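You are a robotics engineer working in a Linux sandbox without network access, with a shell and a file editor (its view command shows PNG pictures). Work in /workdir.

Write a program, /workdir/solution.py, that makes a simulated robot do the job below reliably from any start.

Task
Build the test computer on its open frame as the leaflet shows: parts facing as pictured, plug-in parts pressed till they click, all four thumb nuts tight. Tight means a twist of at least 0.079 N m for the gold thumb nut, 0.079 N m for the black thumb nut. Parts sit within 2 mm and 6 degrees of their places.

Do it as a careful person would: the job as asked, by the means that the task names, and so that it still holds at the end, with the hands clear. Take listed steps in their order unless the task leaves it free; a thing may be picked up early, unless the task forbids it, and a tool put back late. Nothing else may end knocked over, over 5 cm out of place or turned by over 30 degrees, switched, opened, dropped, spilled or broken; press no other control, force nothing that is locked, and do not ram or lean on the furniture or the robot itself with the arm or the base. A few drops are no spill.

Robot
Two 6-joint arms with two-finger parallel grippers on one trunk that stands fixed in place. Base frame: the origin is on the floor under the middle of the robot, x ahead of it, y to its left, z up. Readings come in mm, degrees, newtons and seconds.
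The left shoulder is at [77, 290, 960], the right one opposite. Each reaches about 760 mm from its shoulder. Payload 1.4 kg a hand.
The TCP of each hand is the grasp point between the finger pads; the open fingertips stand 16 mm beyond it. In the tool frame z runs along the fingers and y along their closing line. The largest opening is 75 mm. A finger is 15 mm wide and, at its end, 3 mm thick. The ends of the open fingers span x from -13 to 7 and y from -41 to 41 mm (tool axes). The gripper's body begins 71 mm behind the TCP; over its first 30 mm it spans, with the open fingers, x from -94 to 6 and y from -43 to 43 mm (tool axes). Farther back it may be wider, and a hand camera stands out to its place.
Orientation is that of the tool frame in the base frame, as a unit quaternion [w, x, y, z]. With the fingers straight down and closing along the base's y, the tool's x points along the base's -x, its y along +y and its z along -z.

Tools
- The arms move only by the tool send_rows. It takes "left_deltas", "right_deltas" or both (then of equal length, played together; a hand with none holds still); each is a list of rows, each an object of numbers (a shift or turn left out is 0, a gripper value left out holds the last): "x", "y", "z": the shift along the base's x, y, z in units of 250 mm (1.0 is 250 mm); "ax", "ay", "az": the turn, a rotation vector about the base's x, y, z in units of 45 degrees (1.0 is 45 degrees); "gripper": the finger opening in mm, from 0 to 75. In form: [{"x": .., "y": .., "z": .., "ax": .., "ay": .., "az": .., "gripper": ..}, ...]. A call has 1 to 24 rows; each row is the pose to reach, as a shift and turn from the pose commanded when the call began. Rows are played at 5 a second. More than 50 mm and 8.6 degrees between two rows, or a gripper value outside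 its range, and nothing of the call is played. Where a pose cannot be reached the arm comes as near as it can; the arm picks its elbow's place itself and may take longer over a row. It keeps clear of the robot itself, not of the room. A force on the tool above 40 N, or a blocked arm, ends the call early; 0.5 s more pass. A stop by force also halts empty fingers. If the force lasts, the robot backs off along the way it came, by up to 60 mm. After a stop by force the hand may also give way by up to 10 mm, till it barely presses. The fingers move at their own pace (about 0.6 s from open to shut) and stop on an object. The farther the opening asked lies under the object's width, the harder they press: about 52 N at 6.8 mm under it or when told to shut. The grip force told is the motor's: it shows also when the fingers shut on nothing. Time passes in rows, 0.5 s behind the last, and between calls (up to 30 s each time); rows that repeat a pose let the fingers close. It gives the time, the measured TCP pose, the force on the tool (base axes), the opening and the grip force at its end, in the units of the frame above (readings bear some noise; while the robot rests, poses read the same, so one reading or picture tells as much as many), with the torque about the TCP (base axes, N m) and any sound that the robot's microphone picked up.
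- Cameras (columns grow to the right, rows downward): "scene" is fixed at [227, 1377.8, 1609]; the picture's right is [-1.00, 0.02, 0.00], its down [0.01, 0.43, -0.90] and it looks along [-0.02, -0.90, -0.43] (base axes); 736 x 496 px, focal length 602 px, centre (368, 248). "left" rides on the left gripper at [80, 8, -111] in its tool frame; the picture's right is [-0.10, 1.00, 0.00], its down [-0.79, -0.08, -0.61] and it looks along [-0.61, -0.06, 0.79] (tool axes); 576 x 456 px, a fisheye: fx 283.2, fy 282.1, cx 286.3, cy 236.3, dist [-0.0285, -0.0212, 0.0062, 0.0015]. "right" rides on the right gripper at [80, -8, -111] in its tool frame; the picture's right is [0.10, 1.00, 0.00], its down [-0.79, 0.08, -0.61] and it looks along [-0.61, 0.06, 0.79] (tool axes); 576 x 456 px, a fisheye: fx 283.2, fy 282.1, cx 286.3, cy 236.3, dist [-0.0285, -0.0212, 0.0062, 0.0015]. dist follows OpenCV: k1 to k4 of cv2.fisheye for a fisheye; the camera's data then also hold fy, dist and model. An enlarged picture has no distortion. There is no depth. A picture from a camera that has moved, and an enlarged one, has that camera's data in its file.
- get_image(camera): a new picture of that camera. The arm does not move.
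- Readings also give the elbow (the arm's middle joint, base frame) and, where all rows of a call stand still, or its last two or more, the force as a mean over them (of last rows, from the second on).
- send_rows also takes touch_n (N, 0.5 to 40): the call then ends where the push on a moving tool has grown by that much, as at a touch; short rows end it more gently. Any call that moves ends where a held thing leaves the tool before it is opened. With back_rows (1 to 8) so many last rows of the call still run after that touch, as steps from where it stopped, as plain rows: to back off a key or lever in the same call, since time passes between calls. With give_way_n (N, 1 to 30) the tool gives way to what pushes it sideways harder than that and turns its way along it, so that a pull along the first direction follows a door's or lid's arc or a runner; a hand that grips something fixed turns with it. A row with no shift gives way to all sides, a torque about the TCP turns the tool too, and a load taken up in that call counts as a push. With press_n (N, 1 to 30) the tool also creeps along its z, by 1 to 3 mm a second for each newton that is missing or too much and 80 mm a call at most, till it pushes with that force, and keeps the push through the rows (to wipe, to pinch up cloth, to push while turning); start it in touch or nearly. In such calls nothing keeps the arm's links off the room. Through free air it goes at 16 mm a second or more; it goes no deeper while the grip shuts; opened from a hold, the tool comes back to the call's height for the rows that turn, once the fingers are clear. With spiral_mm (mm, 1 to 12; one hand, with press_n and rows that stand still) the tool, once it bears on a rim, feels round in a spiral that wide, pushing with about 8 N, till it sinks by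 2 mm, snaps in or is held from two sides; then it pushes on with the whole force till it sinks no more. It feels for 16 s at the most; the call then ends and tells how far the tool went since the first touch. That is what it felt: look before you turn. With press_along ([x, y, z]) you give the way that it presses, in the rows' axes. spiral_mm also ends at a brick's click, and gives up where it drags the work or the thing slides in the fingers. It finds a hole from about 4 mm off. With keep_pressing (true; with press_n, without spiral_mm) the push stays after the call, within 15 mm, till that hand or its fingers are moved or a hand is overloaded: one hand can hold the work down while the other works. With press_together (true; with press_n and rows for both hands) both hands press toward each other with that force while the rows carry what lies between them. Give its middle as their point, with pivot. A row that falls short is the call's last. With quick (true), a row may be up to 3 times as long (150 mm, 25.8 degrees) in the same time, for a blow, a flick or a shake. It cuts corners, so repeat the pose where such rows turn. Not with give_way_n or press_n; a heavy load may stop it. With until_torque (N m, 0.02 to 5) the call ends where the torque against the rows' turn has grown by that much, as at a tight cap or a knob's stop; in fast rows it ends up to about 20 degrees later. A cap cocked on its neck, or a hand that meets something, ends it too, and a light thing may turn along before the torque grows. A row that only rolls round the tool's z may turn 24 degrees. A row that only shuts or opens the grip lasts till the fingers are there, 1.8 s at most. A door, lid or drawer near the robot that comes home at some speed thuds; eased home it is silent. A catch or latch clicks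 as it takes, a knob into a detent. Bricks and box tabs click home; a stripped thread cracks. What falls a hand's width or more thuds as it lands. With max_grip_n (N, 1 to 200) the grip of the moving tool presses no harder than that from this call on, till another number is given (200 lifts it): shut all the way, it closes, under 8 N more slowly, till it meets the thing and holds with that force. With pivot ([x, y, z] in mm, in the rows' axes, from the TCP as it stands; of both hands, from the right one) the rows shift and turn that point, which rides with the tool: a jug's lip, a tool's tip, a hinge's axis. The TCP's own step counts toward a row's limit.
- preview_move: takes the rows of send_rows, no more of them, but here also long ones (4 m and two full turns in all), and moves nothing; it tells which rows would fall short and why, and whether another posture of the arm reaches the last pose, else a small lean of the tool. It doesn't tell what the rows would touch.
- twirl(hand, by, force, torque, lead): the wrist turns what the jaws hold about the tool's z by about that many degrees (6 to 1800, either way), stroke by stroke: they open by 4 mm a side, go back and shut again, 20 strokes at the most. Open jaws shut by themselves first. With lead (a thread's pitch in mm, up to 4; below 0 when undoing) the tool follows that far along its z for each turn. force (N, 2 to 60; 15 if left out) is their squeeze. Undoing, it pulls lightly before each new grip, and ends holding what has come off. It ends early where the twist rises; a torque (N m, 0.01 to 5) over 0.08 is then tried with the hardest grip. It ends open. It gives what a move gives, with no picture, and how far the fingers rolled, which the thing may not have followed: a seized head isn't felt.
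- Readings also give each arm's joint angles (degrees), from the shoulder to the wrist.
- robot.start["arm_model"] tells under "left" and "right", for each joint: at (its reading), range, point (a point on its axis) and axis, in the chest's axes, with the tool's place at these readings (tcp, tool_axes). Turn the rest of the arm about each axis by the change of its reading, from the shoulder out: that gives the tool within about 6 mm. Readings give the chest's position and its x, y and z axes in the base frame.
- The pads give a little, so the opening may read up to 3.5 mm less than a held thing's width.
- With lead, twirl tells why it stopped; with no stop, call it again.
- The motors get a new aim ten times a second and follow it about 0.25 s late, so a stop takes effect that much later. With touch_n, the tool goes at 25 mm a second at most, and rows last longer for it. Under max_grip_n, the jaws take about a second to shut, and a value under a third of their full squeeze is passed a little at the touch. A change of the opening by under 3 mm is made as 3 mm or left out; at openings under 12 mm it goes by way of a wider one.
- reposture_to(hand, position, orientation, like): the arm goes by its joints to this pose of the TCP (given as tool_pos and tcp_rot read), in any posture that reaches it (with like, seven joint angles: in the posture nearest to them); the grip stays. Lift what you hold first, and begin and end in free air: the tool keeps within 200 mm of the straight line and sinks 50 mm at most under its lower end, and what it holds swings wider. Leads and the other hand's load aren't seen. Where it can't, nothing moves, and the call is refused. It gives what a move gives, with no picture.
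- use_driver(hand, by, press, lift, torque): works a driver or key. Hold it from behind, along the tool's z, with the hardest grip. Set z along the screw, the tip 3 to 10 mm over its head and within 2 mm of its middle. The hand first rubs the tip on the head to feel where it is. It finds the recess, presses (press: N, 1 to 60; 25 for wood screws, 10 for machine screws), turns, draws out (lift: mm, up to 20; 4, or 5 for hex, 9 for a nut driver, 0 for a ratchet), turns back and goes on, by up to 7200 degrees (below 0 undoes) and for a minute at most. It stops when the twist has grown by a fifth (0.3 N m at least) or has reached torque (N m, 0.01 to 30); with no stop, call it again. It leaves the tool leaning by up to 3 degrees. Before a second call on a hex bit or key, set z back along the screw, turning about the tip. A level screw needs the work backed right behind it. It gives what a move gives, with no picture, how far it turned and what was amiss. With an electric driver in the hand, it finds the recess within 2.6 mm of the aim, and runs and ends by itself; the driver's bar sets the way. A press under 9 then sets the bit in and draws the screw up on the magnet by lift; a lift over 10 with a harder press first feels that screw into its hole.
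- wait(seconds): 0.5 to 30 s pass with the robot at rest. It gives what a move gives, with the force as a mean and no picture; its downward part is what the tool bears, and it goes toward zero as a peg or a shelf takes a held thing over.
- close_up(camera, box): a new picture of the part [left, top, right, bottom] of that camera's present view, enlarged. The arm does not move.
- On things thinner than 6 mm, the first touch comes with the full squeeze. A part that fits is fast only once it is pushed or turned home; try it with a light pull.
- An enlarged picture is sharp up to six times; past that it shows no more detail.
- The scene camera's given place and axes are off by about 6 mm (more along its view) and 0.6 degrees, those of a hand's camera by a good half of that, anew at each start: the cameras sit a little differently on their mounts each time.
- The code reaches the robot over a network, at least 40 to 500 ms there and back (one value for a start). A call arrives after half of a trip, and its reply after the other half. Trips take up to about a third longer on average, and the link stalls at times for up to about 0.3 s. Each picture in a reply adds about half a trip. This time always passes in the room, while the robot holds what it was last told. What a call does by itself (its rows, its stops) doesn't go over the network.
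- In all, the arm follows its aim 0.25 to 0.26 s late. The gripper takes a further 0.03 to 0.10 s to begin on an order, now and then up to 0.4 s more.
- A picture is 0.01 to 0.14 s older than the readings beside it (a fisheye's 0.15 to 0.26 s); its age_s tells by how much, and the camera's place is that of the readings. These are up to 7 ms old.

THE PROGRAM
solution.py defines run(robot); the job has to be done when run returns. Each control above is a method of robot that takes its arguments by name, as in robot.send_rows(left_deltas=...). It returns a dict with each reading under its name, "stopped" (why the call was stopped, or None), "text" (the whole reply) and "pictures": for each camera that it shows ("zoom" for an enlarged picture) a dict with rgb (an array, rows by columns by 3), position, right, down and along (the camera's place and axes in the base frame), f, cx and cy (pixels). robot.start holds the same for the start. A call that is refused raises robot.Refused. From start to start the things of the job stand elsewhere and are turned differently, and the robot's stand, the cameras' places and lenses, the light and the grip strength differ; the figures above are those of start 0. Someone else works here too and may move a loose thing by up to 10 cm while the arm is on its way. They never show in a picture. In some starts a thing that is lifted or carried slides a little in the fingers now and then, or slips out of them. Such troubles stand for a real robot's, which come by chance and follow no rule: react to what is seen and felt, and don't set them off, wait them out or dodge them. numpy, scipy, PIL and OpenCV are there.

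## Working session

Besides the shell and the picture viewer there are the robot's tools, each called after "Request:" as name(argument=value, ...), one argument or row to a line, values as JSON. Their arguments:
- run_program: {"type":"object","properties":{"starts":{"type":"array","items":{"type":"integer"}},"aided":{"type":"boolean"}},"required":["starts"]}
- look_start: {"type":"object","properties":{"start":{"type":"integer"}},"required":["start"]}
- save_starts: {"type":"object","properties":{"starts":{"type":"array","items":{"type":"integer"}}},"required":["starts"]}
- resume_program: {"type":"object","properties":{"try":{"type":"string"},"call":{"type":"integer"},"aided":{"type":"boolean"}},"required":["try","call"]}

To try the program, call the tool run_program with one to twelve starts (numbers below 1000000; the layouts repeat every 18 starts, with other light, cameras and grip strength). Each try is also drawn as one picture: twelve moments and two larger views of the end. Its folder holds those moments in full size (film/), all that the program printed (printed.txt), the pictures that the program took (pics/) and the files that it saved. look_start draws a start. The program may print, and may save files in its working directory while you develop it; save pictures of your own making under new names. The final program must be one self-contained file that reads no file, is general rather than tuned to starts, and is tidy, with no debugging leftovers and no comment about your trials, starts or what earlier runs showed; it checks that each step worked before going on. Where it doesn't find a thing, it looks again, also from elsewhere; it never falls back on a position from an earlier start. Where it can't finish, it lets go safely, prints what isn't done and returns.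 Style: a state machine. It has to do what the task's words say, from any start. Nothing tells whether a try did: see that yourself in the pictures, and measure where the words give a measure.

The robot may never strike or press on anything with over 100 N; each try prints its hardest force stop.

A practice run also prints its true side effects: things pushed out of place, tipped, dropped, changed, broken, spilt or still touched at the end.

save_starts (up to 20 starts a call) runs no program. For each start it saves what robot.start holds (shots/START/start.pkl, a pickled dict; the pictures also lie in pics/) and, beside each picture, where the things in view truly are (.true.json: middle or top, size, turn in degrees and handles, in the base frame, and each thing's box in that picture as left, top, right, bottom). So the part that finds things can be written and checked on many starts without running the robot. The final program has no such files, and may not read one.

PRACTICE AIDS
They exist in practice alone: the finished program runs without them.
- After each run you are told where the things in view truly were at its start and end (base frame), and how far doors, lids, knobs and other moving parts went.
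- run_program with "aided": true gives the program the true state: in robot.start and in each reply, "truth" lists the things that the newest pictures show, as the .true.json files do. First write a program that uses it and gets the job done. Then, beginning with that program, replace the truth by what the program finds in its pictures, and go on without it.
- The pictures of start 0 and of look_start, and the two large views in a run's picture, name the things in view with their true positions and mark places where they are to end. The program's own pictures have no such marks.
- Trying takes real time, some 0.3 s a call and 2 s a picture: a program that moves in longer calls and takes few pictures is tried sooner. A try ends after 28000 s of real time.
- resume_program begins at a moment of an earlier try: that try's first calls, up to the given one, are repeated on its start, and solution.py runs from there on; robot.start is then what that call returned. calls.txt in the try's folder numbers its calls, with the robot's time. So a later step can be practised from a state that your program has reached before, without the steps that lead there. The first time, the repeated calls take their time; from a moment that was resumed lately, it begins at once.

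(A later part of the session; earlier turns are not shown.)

```bash
cd /workdir; sed -n 298,398p src/i_skills.py; cat src/j_job.py
```

```text
    def drag(self, move, thing):
        """Slides a thing along under the fingertips."""
        arm, tips, force = move.arm, np.array([0.0, 0.0, TIP]), 4.0 if thing.shape.radius < 20 else 6.0
        self.make_way(arm)
        arm.grip(move.opening)
        self.go(arm, raised(thing.pose @ move.grasp, 30.0))
        if not self.find_again(arm, thing):
            return
        self.settle(arm, lambda: raised(thing.pose @ move.grasp, 4.0), 10.0 * UP)
        arm.slide(raised(thing.pose @ move.grasp, -1.0), 2.5)
        arm.push(arm.tool, -force * UP, tips)
        start, end = arm.tool, move.place @ move.grasp
        end[2, 3] = start[2, 3]
        arm.haul(arm.line(start, end), force * (0.45 * unit(move.shift) - UP), tips)
        trace("dragged", move.shift, apply(arm.tool, tips) - apply(start, tips), arm.force)
        arm.push(arm.tool, np.zeros(3), tips)
        self.withdraw(arm, 45.0)
        thing.put(move.place, variances((8, 8, 1.0, 1.5, 1.5, 10)))
        if not self.scene.look_at(arm, thing, least=0.47):
            thing.forget()

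    def shove(self, move, thing):
        """Pushes a thing along from the side with the shut fingertips."""
        arm, tips = move.arm, np.array([0.0, 0.0, TIP])
        self.make_way(arm)
        arm.grip(0)
        self.go(arm, raised(thing.pose @ move.grasp, self.headroom(thing, move.grasp)))
        if not self.find_again(arm, thing):
            return
        start = thing.pose @ move.grasp
        self.settle(arm, lambda: raised(start, 12.0), 10.0 * UP)
        arm.slide(start, 4.0)
        arm.haul(arm.line(start, shifted(start, move.shift)), 1.2 * unit(move.shift), tips)
        trace("shoved", move.shift, apply(arm.tool, tips) - apply(start, tips), arm.force)
        arm.slide(shifted(arm.tool, -3.0 * unit(move.shift)), 3.0)
        self.withdraw(arm, self.headroom(thing, move.grasp) + 10.0)
        arm.grip(75)
        thing.put(move.place, variances((8, 8, 2.0, 3.0, 3.0, 10)))
        if not self.scene.look_at(arm, thing, least=0.5):
            thing.forget()

    def tip_up(self, move, thing):
        """Pushes the flat fan against a tray's edge and rolls it up on end over that edge."""
        arm, wall, tips = move.arm, move.place, np.array([0.0, 0.0, TIP])
        tools, forces = tipping_path(move.grasp)
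        self.make_way(arm)
        arm.grip(move.opening)
        self.go(arm, raised(wall @ shifted(tools[0], (-22, 0, 0)), 40.0))
        if not self.find_again(arm, thing):
            return
        outermost = apply(inverse(wall) @ thing.pose, thing.shape.corners)[:, 0].min()
        arm.approach(wall @ shifted(tools[0], (outermost + 76.0, 0, 0)), 25.0 * UP)
        tools, forces = wall @ tools, forces @ wall[:3, :3].T
        arm.haul(arm.line(arm.tool, tools[0]), 0.5 * forces[0], tips)
        arm.push(tools[0], forces[0], tips)
        trace("against", (inverse(tools[0]) @ arm.tool)[:3, 3], arm.force)
        arm.haul([arm.calibration.exact(tool) for tool in tools], forces, tips)
        trace("tipped", (inverse(tools[-1]) @ arm.tool)[:3, 3], arm.force)
        arm.push(arm.tool, np.zeros(3), tips)
        self.withdraw(arm, 45.0)
        arm.grip(75)
        thing.put(wall @ pose((8.5, 0, 40), rz(0 if thing.pose[2, 0] > 0 else 180)), variances((3, 5, 2, 3, 5, 4), wall[:3, :3]))
        if not self.scene.look_at(arm, thing, least=0.47):
            thing.forget()

    def find_again(self, arm, thing):
        """Whether a thing on the bench still lies much as it did, as far as the camera can tell."""
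        before, wobbly = thing.pose, self.scene.is_loose(thing) and (thing.shape.radius > 25 or thing.last is not None)
        if not (self.scene.look_at(arm, thing, SETTLED, NUDGED + TOPPLED * wobbly, 0.38) or self.hidden(arm, thing)):
            thing.forget()
        return thing.local is not None and gap(before, thing.pose)[0] < 15

    def hidden(self, arm, thing):
        arm.lens.eye = arm.eye
        return self.scene.exposure(arm.lens, thing) < 0.35

    def ease(self, arm):
        arm.push(arm.tool, -2.0 * UP, apply(arm.load.local, arm.load.shape.middle), 3)

    def withdraw(self, arm, height=40.0):
        arm.slide(raised(arm.tool, height), 8.0)

    # ---- fitting

    def place(self, seat):
        return self.scene.computer.pose @ seat.local

    def miss(self, thing, seat):
        """The largest sideways error at the lower corners of a part, and their least and greatest height."""
        feet = thing.shape.corners[thing.shape.corners[:, 2] < thing.shape.low[2] + 0.5]
        if thing.kind.repeats > 4:
            feet = feet.mean(0, keepdims=True)
        errors = apply(inverse(self.place(seat)) @ thing.pose, feet) - feet
        return errors[np.hypot(errors[:, 0], errors[:, 1]).argmax(), :2], np.array([errors[:, 2].min(), errors[:, 2].max()])

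    def sight_in(self, arm, thing, seat):
        """Measures a part and the computer in one picture, and again from the side if the other hand is watching."""
        scene, found, seen = self.scene, False, False
        for k, eye in enumerate([arm, self.other(arm)][:1 + self.other(arm).watching] + [arm]):
            if eye is arm and k and found and seen:


# ------------------------------------------------------------------- the job

class Job:
    """The build as a state machine. Each state is a method that gives the name of the next one."""

    PATIENCE = 12

    def __init__(self, robot):
        self.robot, self.scene = robot, Scene(robot)
        self.skills = Skills(self.scene)
        self.planner, self.arms = self.skills.planner, self.scene.arms
        self.steps = seats(self.scene.computer)
        self.goal = self.thing = self.move = self.hand = self.berth = self.failed = None
        self.pulls, self.lookouts, self.coaxings, self.start_afresh = 8, -1, 0, False
        self.state, self.troubles, self.searches, self.shunned, self.set_aside = "survey", 0, 0, [], []

    def advance(self):
        try:
            self.state = getattr(self, self.state)()
        except (Trouble, self.robot.Refused) as trouble:
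            print(f"Trouble in '{self.state}': {trouble}")
            self.troubles, self.failed = self.troubles + 1, self.state
            self.state = "recover" if self.troubles < self.PATIENCE else "finish"

    def survey(self):
        for arm in self.arms:
            self.skills.park(arm)
        for arm, outlook in itertools.product(self.arms, OUTLOOKS):
            self.skills.look_from(arm, outlook, first=True)
        return "choose"

    def choose(self):
        """Takes up the next step of the leaflet, once the frame stands within easy reach."""
        if not self.steps:
            return "finish"
        self.goal = self.steps[0]
        if self.scene.computer.local is None or (self.searches < 3 and self.strays()):
            return "search"
        if self.lookouts < 2 * len(NOOKS) - 1 and len(self.scene.placed()) < len(self.scene.things):
            return "search"
        if any(arm.load and (self.start_afresh or not self.pulls and arm.load.name != self.goal.name) for arm in self.arms):
            self.goal = Aside(None)
            return self.decide([])
        self.start_afresh = False
        if self.pulls:
            return "arrange"
        things = [thing for thing in self.scene.named(self.goal.name) if thing.local is not None]
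        for thing in things:
            if self.goal.screwed and thing.hand is None and gap(thing.pose, self.skills.place(self.goal))[0] < 9:
                self.thing = thing
                return "tighten"
        return self.decide(things) if things else "search"

    def strays(self):
        """The things that have gone missing since they were seen."""
        return [thing for thing in self.scene.things if thing.local is None and thing.last is not None]

    def decide(self, things):
        """Plans for the one of some things that is easiest to bring to the goal."""
        held = [arm.load for arm in self.arms if arm.load is not None]
        moves = [(self.planner.plan(thing, self.goal, self.shunned), thing) for thing in held or things]
        self.move, self.thing = min(moves, key=lambda entry: entry[0].cost if entry[0] else np.inf)
        trace("choose", self.thing.name, *((self.move.action, self.move.arm.side, self.move.cost, self.move.opening, (self.move.place @ self.move.grasp)[:3, 2], self.move.place[:3, 3]) if self.move else ()))
        return self.move.action if self.move else "coax"

    def arrange(self):
        """Clears the way for the frame and plans the next pull at it."""
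        computer = self.scene.computer
        self.berth = self.planner.berth() if self.berth is None else self.berth
        lane = self.planner.lane(self.berth, 22.0)
        things = [thing for thing in self.scene.placed() if thing is not computer and self.scene.is_loose(thing)
                  and lane.distance(apply(thing.pose, thing.shape.corners)).min() <= (-22.0 if thing.shape.radius > 40 else 0.0)]
        if self.planner.remoteness(computer.pose, self.berth) > (25.0 if self.berth[0, 3] < 460 else 12.0) or any(arm.load for arm in self.arms):
            if things and self.troubles < 3 or any(arm.load for arm in self.arms):
                self.goal = Aside(Relief([(lane, pose()), *self.planner.reserved()]))
                return self.decide(things)
            self.move = self.planner.pull(self.berth)
            trace("pull", gap(computer.pose, self.berth), *((self.move.arm.side, self.move.shift, self.move.grasp[:3, 3]) if self.move else ()))
            if self.move is not None:
                self.pulls -= 1
                return "draw"
        self.pulls = 0
        return "choose"

    def draw(self):
        self.skills.draw(self.move)
        return "choose"

    def search(self):
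        """Looks round for what is missing: first where a thing was last, then from another place each time."""
        self.searches += 1
        if self.searches > 44:
            raise Trouble(f"no {self.goal.name} is to be seen")
        if self.strays() and self.searches % 12 in (1, 2):
            self.skills.look_over(self.strays()[0], (0, 50, -50)[self.searches % 3])
        else:
            self.lookouts += 1
            rounds, k = divmod(self.lookouts // 2, len(NOOKS + OUTLOOKS))
            (x, y, z), yaw, pitch = (NOOKS + OUTLOOKS)[k]
            self.skills.look_from(self.arms[self.lookouts % 2], ((x, y - 25 * (rounds % 3), z), yaw + 15 * (rounds % 3), pitch))
        return "choose"

    def coax(self):
        """Plans for a thing that no grasp fits."""
        self.coaxings += 1
        self.move = Coaxer(self.planner).plan(self.thing) if self.thing.hand is None and self.coaxings < 25 else None
        if self.move is None:
            return "make_room"
        trace("coax", self.thing.name, self.move.action, self.move.arm.side, self.move.cost, self.move.opening, self.move.shift, self.move.place[:3, 3])
        return self.move.action

    def make_room(self):
        """Sets aside the nearest part that hems a thing in."""
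        def apart(other):
            return other.shape.distance(apply(inverse(other.pose) @ self.thing.pose, self.thing.shape.corners)).min()

        others = [other for other in self.scene.placed() if other not in (self.thing, self.scene.computer, *self.set_aside)]
        for other in sorted(others, key=apart) if self.thing.hand is None else ():
            self.move = self.planner.plan(other, Aside(None), self.shunned) if apart(other) < 45 else None
            if self.move is not None:
                self.thing = other
                self.set_aside.append(other)
                return "pick"
        raise Trouble(f"the {self.thing.name} cannot be got hold of")

    def drag(self):
        self.skills.drag(self.move, self.thing)
        return "choose"

    def shove(self):
        self.skills.shove(self.move, self.thing)
        return "choose"

    def tip_up(self):
        self.skills.tip_up(self.move, self.thing)
        return "choose"

    def pick(self):
        self.skills.pick(self.move, self.thing)
        return "choose"

    def put_down(self):
        self.skills.put_down(self.move)
        return "choose"

    def hand_over(self):
        self.skills.hand_over(self.move, self.thing)
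        return "choose"

    def deliver(self):
        if isinstance(self.goal, Aside):
            return "put_down"
        self.goal.local, self.hand = inverse(self.scene.computer.pose) @ self.move.place, self.move.arm
        if self.goal.screwed:
            self.skills.fasten(self.move, self.goal)
            return "tighten"
        self.goal.presses = 0
        self.skills.fit(self.move, self.goal)
        return "check"

    def tighten(self):
        self.hand = self.skills.tighten(self.thing, self.goal)
        return "check"

    def check(self):
        """A part is done when it is seen in its place and, if it is to, has clicked or got tight."""
        seat = self.goal
        across, low, height = self.skills.inspect(self.hand, self.thing, seat)
        in_socket = across < 3.0 and height < seat.rim + 1.0
        if in_socket and len(seat.forces) > 1 and not (seat.fast or seat.presses) and low > 4.0 and seat.hardest < max(seat.forces):
            return "refit"
        if seat.plugged and in_socket and (not seat.fast and seat.presses < 3 or height > 2.2 and seat.presses < 1):
            return "press"
        if not seat.fast and (across > 2.0 or height > 2.0):
            if across == np.inf:
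                self.thing.forget()
            raise Trouble(f"the {self.thing.name} does not sit right")
        if seat.plugged and not seat.fast:
            print(f"Not sure: the {seat.name} is down in its socket, but no click was heard")
        self.skills.join(self.thing, seat)
        self.steps.pop(0)
        self.troubles, self.searches, self.coaxings, self.shunned, self.set_aside = 0, 0, 0, [], []
        return "choose"

    def refit(self):
        self.goal.presses += 1
        self.move = self.planner.plan(self.thing, self.goal)
        if self.move is not None:
            self.hand = self.move.arm
            self.skills.refit(self.move, self.thing, self.goal)
        return "check" if self.thing.local is not None else "choose"

    def press(self):
        self.hand = self.skills.press(self.thing, self.goal)
        self.goal.presses += 1
        return "check"

    def recover(self):
        """Gets the hands clear and has the next try go another way."""
        if self.move is not None and self.failed in ("pick", "hand_over", "draw"):
            self.shunned.append((self.move.arm, self.move.grasp))
        for arm in self.arms:
            self.skills.get_clear(arm)
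        self.start_afresh = self.troubles % 2 == 0
        lying = self.thing is not None and self.thing.local is not None and self.thing.hand is None
        return "review" if lying and self.failed in ("pick", "drag", "shove", "tip_up") else "choose"

    def review(self):
        """Looks what a mishap has done to a thing and its neighbours."""
        self.scene.distrust(self.thing.middle)
        self.skills.look_over(self.thing, (0, 40, -40)[self.troubles % 3])
        return "choose"

    def finish(self):
        """Leaves the hands empty and clear of everything."""
        for arm in sorted(self.arms, key=lambda arm: arm.load is None):
            with contextlib.suppress(Trouble, self.robot.Refused):
                if self.steps:
                    self.skills.get_clear(arm)
                if arm.load is not None:
                    self.skills.lay_down(arm)
                self.skills.park(arm)
        for step in self.steps:
            print(f"Not done: the {step.name}")


def run(robot):
    job = Job(robot)
    while job.state is not None:
        job.advance()
```

```bash
cd /workdir; cat src/f_arm.py src/e_world.py
```

```text
# ---------------------------------------------------------------------- arms

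class Trouble(Exception):
    """A step did not go as it should."""


class Arm:
    """One arm. Poses given to it are true ones: it allows for calibration, friction, load and soft joints."""

    STIFFNESS = np.array([80.0, 80.0, 80.0, 10.0, 10.0, 10.0]) * 1000 * np.pi / 180
    LAG = np.array([0.25, 0.75, 0.6, 0.55, 0.45, 0.33])
    RUN_UP = np.array([0.35, 0.8, 0.8, 0.8, 0.7, 0.7])
    PACE = np.array([0.2, 0.12, 0.12, 0.16, 0.2, 1.0])

    def __init__(self, robot, side, belief):
        self.robot, self.side, self.chain = robot, side, Chain(side)
        self.posture, self.clicks = Posture(np.zeros(6), np.zeros(6)), 0
        self.note(robot.start)
        self.aim = self.posture.q.copy()
        self.lens = View(robot.start["pictures"][side])
        self.calibration = Calibration(self.chain, inverse(self.chain.tool(self.aim)) @ self.lens.read, belief)
        self.leads = np.array([-self.LAG, self.LAG])
        self.resting = self.chain.joints(pose((350, 430 * self.chain.mirror, 1000), hand_axes(10 * self.chain.mirror, 8)))
        self.goal, self.load, self.gain, self.oriented, self.watching = self.aim.copy(), None, np.ones(3), False, False

    @property
    def tool(self):
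        return self.calibration.tool(self.posture)

    @property
    def eye(self):
        return self.calibration.eye(self.posture)

    def note(self, reply):
        w, x, y, z = reply[self.side + "_tcp_rot"]
        self.posture.q = self.chain.joints(pose(reply[self.side + "_tool_pos"], Rotation.from_quat((x, y, z, w)).as_matrix()))
        self.opening, self.force = reply[self.side + "_gripper_width"], np.array(reply[self.side + "_ft_force"])
        self.moment = np.array(reply[self.side + "_moment"])
        self.reply, self.heard = reply, " ".join(line for line in reply["text"].splitlines() if line.startswith("heard"))
        self.clicks += "click" in self.heard or "snap" in self.heard

    def picture(self, box=None):
        if box is None:
            picture = self.robot.get_image(camera=self.side)["pictures"][self.side]
        else:
            picture = self.robot.close_up(camera=self.side, box=[float(edge) for edge in box])["pictures"]["zoom"]
        view = View(picture, gain=self.gain)
        self.posture.q = self.chain.joints(view.read @ inverse(self.calibration.mount))
        self.calibration.wander(1.0)
        view.eye = self.eye
        return view

    def yielding(self, q, force, point):
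        """Degrees that the joints give way to a force at a point in the tool frame."""
        points, hinges, tool = self.chain.links(q)
        return (np.cross(apply(tool, point) - points, force) * hinges).sum(1) / self.STIFFNESS

    def command(self, q, way):
        """The joint command under which the arm stops at q when it comes from a given side."""
        aim = q + self.leads.mean(0) + way * (self.leads[1] - self.leads[0]) / 2
        if self.load is not None:
            aim = aim + self.yielding(q, UP * self.load.kind.weight, apply(self.load.local, self.load.kind.centre))
        return aim

    def play(self, aims, opening=None, **options):
        """Sends joint commands as rows."""
        aims = [np.clip(aim, np.maximum(JOINT_LOW, (-180, -180, 16, -180, -180, -180)) + 0.1, JOINT_HIGH - 0.1) for aim in aims]
        longest = np.array([46.0, 8.2]) * (3 if options.get("quick") else 1)
        tools = [self.chain.tool(aim) for aim in (self.aim, *aims)]
        counts = [math.floor((gap(a, b) / longest).max()) + 1 for a, b in zip(tools, tools[1:])]
        aims = [aim for a, b, count in zip([self.aim, *aims], aims, counts) for aim in np.linspace(a, b, count + 1)[1:]]
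        while aims:
            part, aims, start = aims[:24], aims[24:], self.chain.tool(self.aim)
            steps = [np.r_[(tool[:3, 3] - start[:3, 3]) / 250, turn_of(tool[:3, :3] @ start[:3, :3].T) / 45]
                     for tool in map(self.chain.tool, part)]
            rows = [dict(zip(("x", "y", "z", "ax", "ay", "az"), map(float, step))) for step in steps]
            if opening is not None:
                rows[0]["gripper"] = opening
            self.note(self.robot.send_rows(**{self.side + "_deltas": rows}, **options))
            self.calibration.wander(np.abs(part[-1] - self.aim).max())
            for aim in part:
                self.posture.trend = np.clip(self.posture.trend + (aim - self.aim) / self.LAG, -1, 1)
                self.aim = aim
            if self.reply["stopped"] or "out of reach" in self.reply["text"]:
                reason = self.reply["stopped"] or "out of reach"
                self.relax()
                raise Trouble(f"the {self.side} arm was stopped: {reason}")

    def relax(self):
        """Makes the present pose the commanded one."""
        self.aim, self.goal = self.posture.q.copy(), self.posture.q.copy()
        tool = self.chain.tool(self.aim)
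        x, y, z, w = Rotation.from_matrix(tool[:3, :3]).as_quat()
        self.note(self.robot.reposture_to(hand=self.side, position=tool[:3, 3].tolist(), orientation=[w, x, y, z]))

    def timed(self, aims, speed):
        """Rows along a string of commands that start and end gently. speed: millimetres a row at the most."""
        aims = np.array([self.aim, *aims])
        shares = np.linspace(0, 1, 9)[1:, None]
        fine = np.vstack([aims[:1], *(a + shares * (b - a) for a, b in zip(aims, aims[1:]))])
        tools = [self.chain.tool(q) for q in fine]
        steps = np.c_[[gap(a, b) for a, b in zip(tools, tools[1:])], np.abs(np.diff(fine, axis=0))]
        limits = np.r_[speed, min(7.5, speed / 3), np.maximum(speed * self.PACE, 1.5)]
        clock = np.cumsum(np.r_[0.0, (steps / limits).max(1) + 1e-9])
        count = math.ceil(clock[-1]) + 2
        pace = np.minimum(np.minimum(np.arange(1, count + 1), np.arange(count, 0, -1)), 3.0)
        pace = np.full(count, 1.0) if count < 5 else pace
        while clock[-1] * pace.max() / pace.sum() > 1.0:
            pace = np.insert(pace, len(pace) // 2, pace.max())
        moments = np.cumsum(pace) / pace.sum() * clock[-1]
        rows = np.stack([np.interp(moments, clock, joint) for joint in fine.T], 1)
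        return [*rows, rows[-1]]

    def commands(self, path):
        """Commands for a string of joint positions, each leading in the direction in which the joint moves."""
        aims, way, last = [], self.posture.trend, self.goal
        for q in path:
            way = np.clip(way + (q - last) / 0.1, -1, 1)
            aims.append(self.command(q, way))
            last = q
        return aims

    def follow(self, path, speed=40.0):
        rows = self.timed(self.commands(path), speed)
        self.play(rows + rows[-1:] * 2 * (speed > 20))
        self.goal = path[-1]

    def line(self, start, end):
        """Joint positions along the straight way between two poses."""
        count = math.ceil(max(gap(start, end)) / 8) + 1
        path = [self.calibration.exact(blend(start, end, share)) for share in np.linspace(0, 1, count + 1)[1:]]
        return [within_range(q) for q in path]

    def slide(self, tool, speed=12.0):
        self.follow(self.line(self.tool, tool), speed)

    def approach(self, tool, back):
        """Comes to a pose from a little way back, with every joint running up from a known side."""
        start = within_range(self.calibration.exact(shifted(tool, back)))
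        step = self.calibration.exact(tool) - start
        way = np.where(np.abs(step) > 0.15, np.sign(step), (1, 1, 1, 1, 1, self.chain.mirror))
        q = self.calibration.exact(tool, way)
        behind = q - way * np.maximum(np.abs(step), self.RUN_UP)
        first, second, last = self.command(behind, -way), self.command(behind, way), self.command(q, way)
        count = max(4, math.ceil(norm(back) / 6))
        rows = self.timed([first], 15.0) + [second + (last - second) * share for share in np.linspace(0, 1, count + 1)]
        self.play([*rows, last])
        self.goal = q
        if (self.tool - tool)[:3, 3] @ unit(back) < 2.5:
            self.learn_leads(q, (way > 0).astype(int))

    def learn_leads(self, q, side):
        effect = self.chain.jacobian(q) * np.repeat((1.0, 2.5), 3)[:, None]
        miss = np.clip(np.linalg.solve(effect.T @ effect + 0.8 * np.eye(6), effect.T @ effect @ (q - self.posture.q)), -1, 1)
        self.leads[side, np.arange(6)] += 0.5 * miss
        self.leads[1 - side, np.arange(6)] += 0.2 * miss
        self.leads = np.clip(self.leads, [-2.4 * self.LAG, 0 * self.LAG], [0 * self.LAG, 2.4 * self.LAG])

    def strength(self, q, point):
        """The hardest downward push at a point in the tool frame that the soft joints allow."""
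        far, wide = gap(self.chain.tool(q), self.chain.tool(q + self.yielding(q, -20.0 * UP, point)))
        return 20.0 * min(112.0 / far, 18.5 / wide)

    def push(self, tool, force, point, rows=5):
        """Aims at a pose and leans toward it with a force that acts at a point in the tool frame."""
        q = self.calibration.exact(tool)
        aim = self.command(q, np.zeros(6)) + self.yielding(q, force, point)
        far, wide = gap(self.chain.tool(self.aim), self.chain.tool(aim))
        rows = max(rows, math.ceil(max(far / 30, wide / 5)))
        self.play([self.aim + (aim - self.aim) * share for share in (*np.linspace(0, 1, rows + 1)[1:], 1.0)])
        self.goal = self.posture.q.copy()

    def lean_on(self, way, point):
        """Carries a push on to the hardest that the robot's own pressing gives, and lets it off."""
        q = self.posture.q
        creep = apply(self.chain.tool(q + self.yielding(q, way, point)) - self.chain.tool(q), point)
        self.play([self.aim] * 10, press_n=min(34.0 * unit(creep) @ way, 30.0), press_along=unit(creep).tolist())
        trace("leant", self.force, self.heard)
        self.relax()

    def haul(self, path, force, point):
        """Moves along joint positions against a force."""
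        forces = np.broadcast_to(force, (len(path), 3))
        aims = [aim + self.yielding(q, load, point) for aim, q, load in zip(self.commands(path), path, forces)]
        self.play(self.timed(aims, 6.0))
        self.goal = self.posture.q.copy()

    def stir(self, tool, radius, force, point):
        """Presses down at a pose while going round it in ever smaller circles."""
        angles = np.radians(np.arange(0, 22 * 50, 50))
        ways = np.c_[np.cos(angles), np.sin(angles), 0 * angles]
        sizes = np.linspace(1.0, 0.25, len(ways))
        path = [self.calibration.exact(shifted(tool, radius * size * way)) for size, way in zip(sizes, ways)]
        forces = [force * (0.25 * size * np.cross(UP, way) - UP) for size, way in zip(sizes, ways)]
        aims = [aim + self.yielding(q, load, point) for aim, q, load in zip(self.commands(path), path, forces)]
        q = self.calibration.exact(tool)
        self.play([*aims, *[self.command(q, np.zeros(6)) + self.yielding(q, -force * UP, point)] * 2])
        self.goal = self.posture.q.copy()

    def spin(self, tool, angle, step, force=np.zeros(3), middle=None, opening=None):
        """Turns the hand from a pose about a vertical axis, by so many degrees a row, after setting the fingers."""
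        count, middle = math.ceil(abs(angle) / step), tool[:3, 3] if middle is None else middle
        shares = np.r_[0.5, np.arange(1.5, count + 1), count + 1] / (count + 1)
        path = [self.calibration.exact(turned_about(tool, middle, rz(angle * share))) for share in shares]
        aims = [aim + self.yielding(q, force, np.zeros(3)) for aim, q in zip(self.commands(path), path)]
        self.play([self.aim] * (opening is not None) + [*aims, aims[-1]], opening, quick=step > 7)
        self.goal = path[-1]

    def grip(self, opening):
        self.note(self.robot.send_rows(**{self.side + "_deltas": [{"gripper": float(np.clip(opening, 0, 75))}] * 2}))


def within_range(q):
    """The nearest joint position that the arm can take. An overstretched one is drawn in without turning the hand."""
    short = max(21.0 - q[2], 0.0)
    back = min(short, 7.2) / 2
    return np.clip(q + (0, -back, short, back - short, 0, 0), JOINT_LOW, JOINT_HIGH)


# ------------------------------------------------------- what is known, and how well

class Belief:
    """A Kalman filter over the arms' calibration and the poses of all things."""

    def __init__(self):
        self.covariance = np.zeros((0, 0))
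        self.members = []

    def enrol(self, member, covariance):
        size = len(self.covariance)
        member.slot = slice(size, size + len(covariance))
        self.covariance = np.pad(self.covariance, (0, len(covariance)))
        self.members.append(member)
        self.reset(member, covariance)

    def reset(self, member, covariance):
        self.covariance[member.slot] = self.covariance[:, member.slot] = 0.0
        self.covariance[member.slot, member.slot] = covariance

    def loosen(self, member, covariance):
        self.covariance[member.slot, member.slot] += covariance

    def derive(self, member, rows, covariance):
        """Makes a member's error follow from the others', to within a covariance."""
        shared = rows @ self.covariance
        self.covariance[member.slot], self.covariance[:, member.slot] = shared, shared.T
        self.covariance[member.slot, member.slot] = shared @ rows.T + covariance

    def rows(self, member, block):
        result = np.zeros((len(block), len(self.covariance)))
        result[:, member.slot] = block
        return result

    def doubt(self, rows):
        return rows @ self.covariance @ rows.T

    def learn(self, rows, prior, value, posterior):
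        """Takes in what has been learnt of a quantity: its prior covariance, its value and its new covariance."""
        gain = np.linalg.solve(prior, rows @ self.covariance).T
        change = gain @ value
        for member in self.members:
            member.correct(change[member.slot])
        self.covariance -= gain @ (prior - posterior) @ gain.T
        self.covariance = (self.covariance + self.covariance.T) / 2

    def tie(self, rows, covariance):
        """Takes in that a quantity is as expected, to within a covariance."""
        prior = self.doubt(rows) + covariance
        self.learn(rows, prior, np.zeros(len(rows)), np.zeros_like(prior))


class Posture:
    """Joint readings and the direction in which each joint moved last."""

    def __init__(self, q, trend):
        self.q, self.trend = np.array(q, float), np.array(trend, float)


class Calibration:
    """Where a hand and its camera truly are for given joint readings."""

    STAND, JOINTS, DRIFT, MOUNT = slice(0, 6), slice(6, 36), slice(30, 36), slice(36, 42)
    WANDER = np.array([0.07, 0.1, 0.12, 0.25, 0.2, 0.2])
    SPREAD = np.concatenate([(1.0, 1.0, 2.0, 0.15, 0.15, 0.15), (0.5, 0.8, 1.5, 3.0, 1.8, 2.0),
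                             (0.2, 0.4, 0.3, 0.6, 1.2, 0.3), (0.01, 0.6, 1.0, 3.0, 5.0, 12.0),
                             (0.08, 0.05, 0.03, 0.05, 0.06, 0.05), WANDER, (3.0, 3.0, 3.5, 0.35, 0.35, 0.5)])
    USUAL = np.array([0.0, 30.0, 80.0, 50.0, 90.0, 0.0])

    def __init__(self, chain, mount, belief):
        self.chain, self.mount, self.belief = chain, mount, belief
        self.values = np.zeros(len(self.SPREAD))
        belief.enrol(self, np.diag(self.SPREAD ** 2))

    def correct(self, change):
        self.values = self.values + change

    def terms(self, posture):
        """Each joint's error is made of an offset, a scale error, sag, backlash and a slow drift."""
        points, hinges, tool = self.chain.links(posture.q)
        weight = (np.cross(UP, apply(tool, (-35.0, 0.0, -95.0)) - points) * hinges).sum(1) / 300
        return np.hstack([np.eye(6), np.diag((posture.q - self.USUAL) / 50), np.diag(weight),
                          np.diag(posture.trend), np.eye(6)])

    def stand(self):
        return twisted(np.eye(4), self.chain.base, self.values[self.STAND])

    def errors(self, posture):
        return self.terms(posture) @ self.values[self.JOINTS]

    def tool(self, posture):
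        return self.stand() @ self.chain.tool(posture.q + self.errors(posture))

    def eye(self, posture):
        return self.tool(posture) @ twisted(self.mount, self.mount[:3, 3], self.values[self.MOUNT])

    def tool_rows(self, posture, point):
        """How the hand's twist about a point depends on the filter's state."""
        points, hinges, _ = self.chain.links(posture.q + self.errors(posture))
        points, hinges = apply(self.stand(), points), hinges @ self.stand()[:3, :3].T
        block = np.zeros((6, len(self.values)))
        block[:, self.STAND] = lever(pose(points[0]), point)
        block[:, self.JOINTS] = np.vstack([np.radians(np.cross(hinges, point - points)).T, hinges.T]) @ self.terms(posture)
        return self.belief.rows(self, block)

    def eye_rows(self, posture, point):
        rows = self.tool_rows(posture, point)
        rows[:, self.slot][:, self.MOUNT] = lever(pose(self.eye(posture)[:3, 3], self.tool(posture)[:3, :3]), point)
        return rows

    def wander(self, distance):
        """Lets the drift forget itself over a distance (degrees) that the joints have moved."""
        keep = math.exp(-distance / 60.0)
        index = np.arange(self.slot.start, self.slot.stop)[self.DRIFT]
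        covariance = self.belief.covariance
        covariance[index] *= keep
        covariance[:, index] *= keep
        covariance[index, index] += (1 - keep ** 2) * self.WANDER ** 2
        self.values[self.DRIFT] *= keep

    def exact(self, tool, trend=np.zeros(6)):
        """Joint readings at which the hand truly has a pose."""
        true = q = self.chain.joints(inverse(self.stand()) @ tool)
        for _ in range(3):
            q = true - self.errors(Posture(q, trend))
        return q

    def roughly(self, tools):
        """Joint readings, to about a degree, for many true poses."""
        true = self.chain.joints(inverse(self.stand()) @ tools)
        offsets, scales = self.values[self.JOINTS].reshape(5, 6)[:2]
        q = true - offsets - scales * (true - self.USUAL) / 50
        q[..., 2] = np.minimum(q[..., 2], 19.0 + 4.0 * (true[..., 2] - 14.5))
        return q

    def leeway(self, tools):
        return leeway(self.roughly(tools))


class Thing:
    """A thing on the bench or in a hand. Its pose is kept in the world, or in the tool frame while it is held."""

    def __init__(self, name, kind, belief):
        self.name, self.kind, self.shape, self.belief = name, kind, kind.shape, belief
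        self.local, self.hand, self.width, self.seen, self.last = None, None, 0.0, False, None
        belief.enrol(self, np.zeros((6, 6)))

    @property
    def pose(self):
        return self.local if self.hand is None else self.hand.tool @ self.local

    @property
    def middle(self):
        return apply(self.pose, self.shape.middle)

    def put(self, local, covariance, hand=None):
        self.local, self.hand, self.seen = local, hand, self.seen and hand is None
        self.belief.reset(self, covariance)

    def put_on(self, carrier, local, covariance):
        self.local, self.hand = carrier.pose @ local, None
        self.belief.derive(self, carrier.rows(self.middle), covariance)

    def square_up(self):
        """Of the poses that look the same, takes the one that is most like a listed way of resting."""
        poses = [self.local @ pose(axes=rz(360 * k / self.kind.repeats)) for k in range(self.kind.repeats)]
        if self.kind.repeats > 4 and 45 < lean(self.local) < 135:
            self.local = max(poses, key=lambda frame: max(frame[2, :3] @ rest[2, :3] for rest in self.kind.rests))

    def forget(self):
        self.last, self.local, self.hand, self.seen = self.pose, None, None, False

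    def correct(self, change):
        if self.local is not None:
            self.local = twisted(self.local, apply(self.local, self.shape.middle), change)

    def rows(self, point):
        """How the thing's twist about a point depends on the filter's state."""
        if self.hand is None:
            return self.belief.rows(self, lever(pose(self.middle), point))
        own = self.belief.rows(self, lever(pose(self.middle, self.hand.tool[:3, :3]), point))
        return own + self.hand.calibration.tool_rows(self.hand.posture, point)
```

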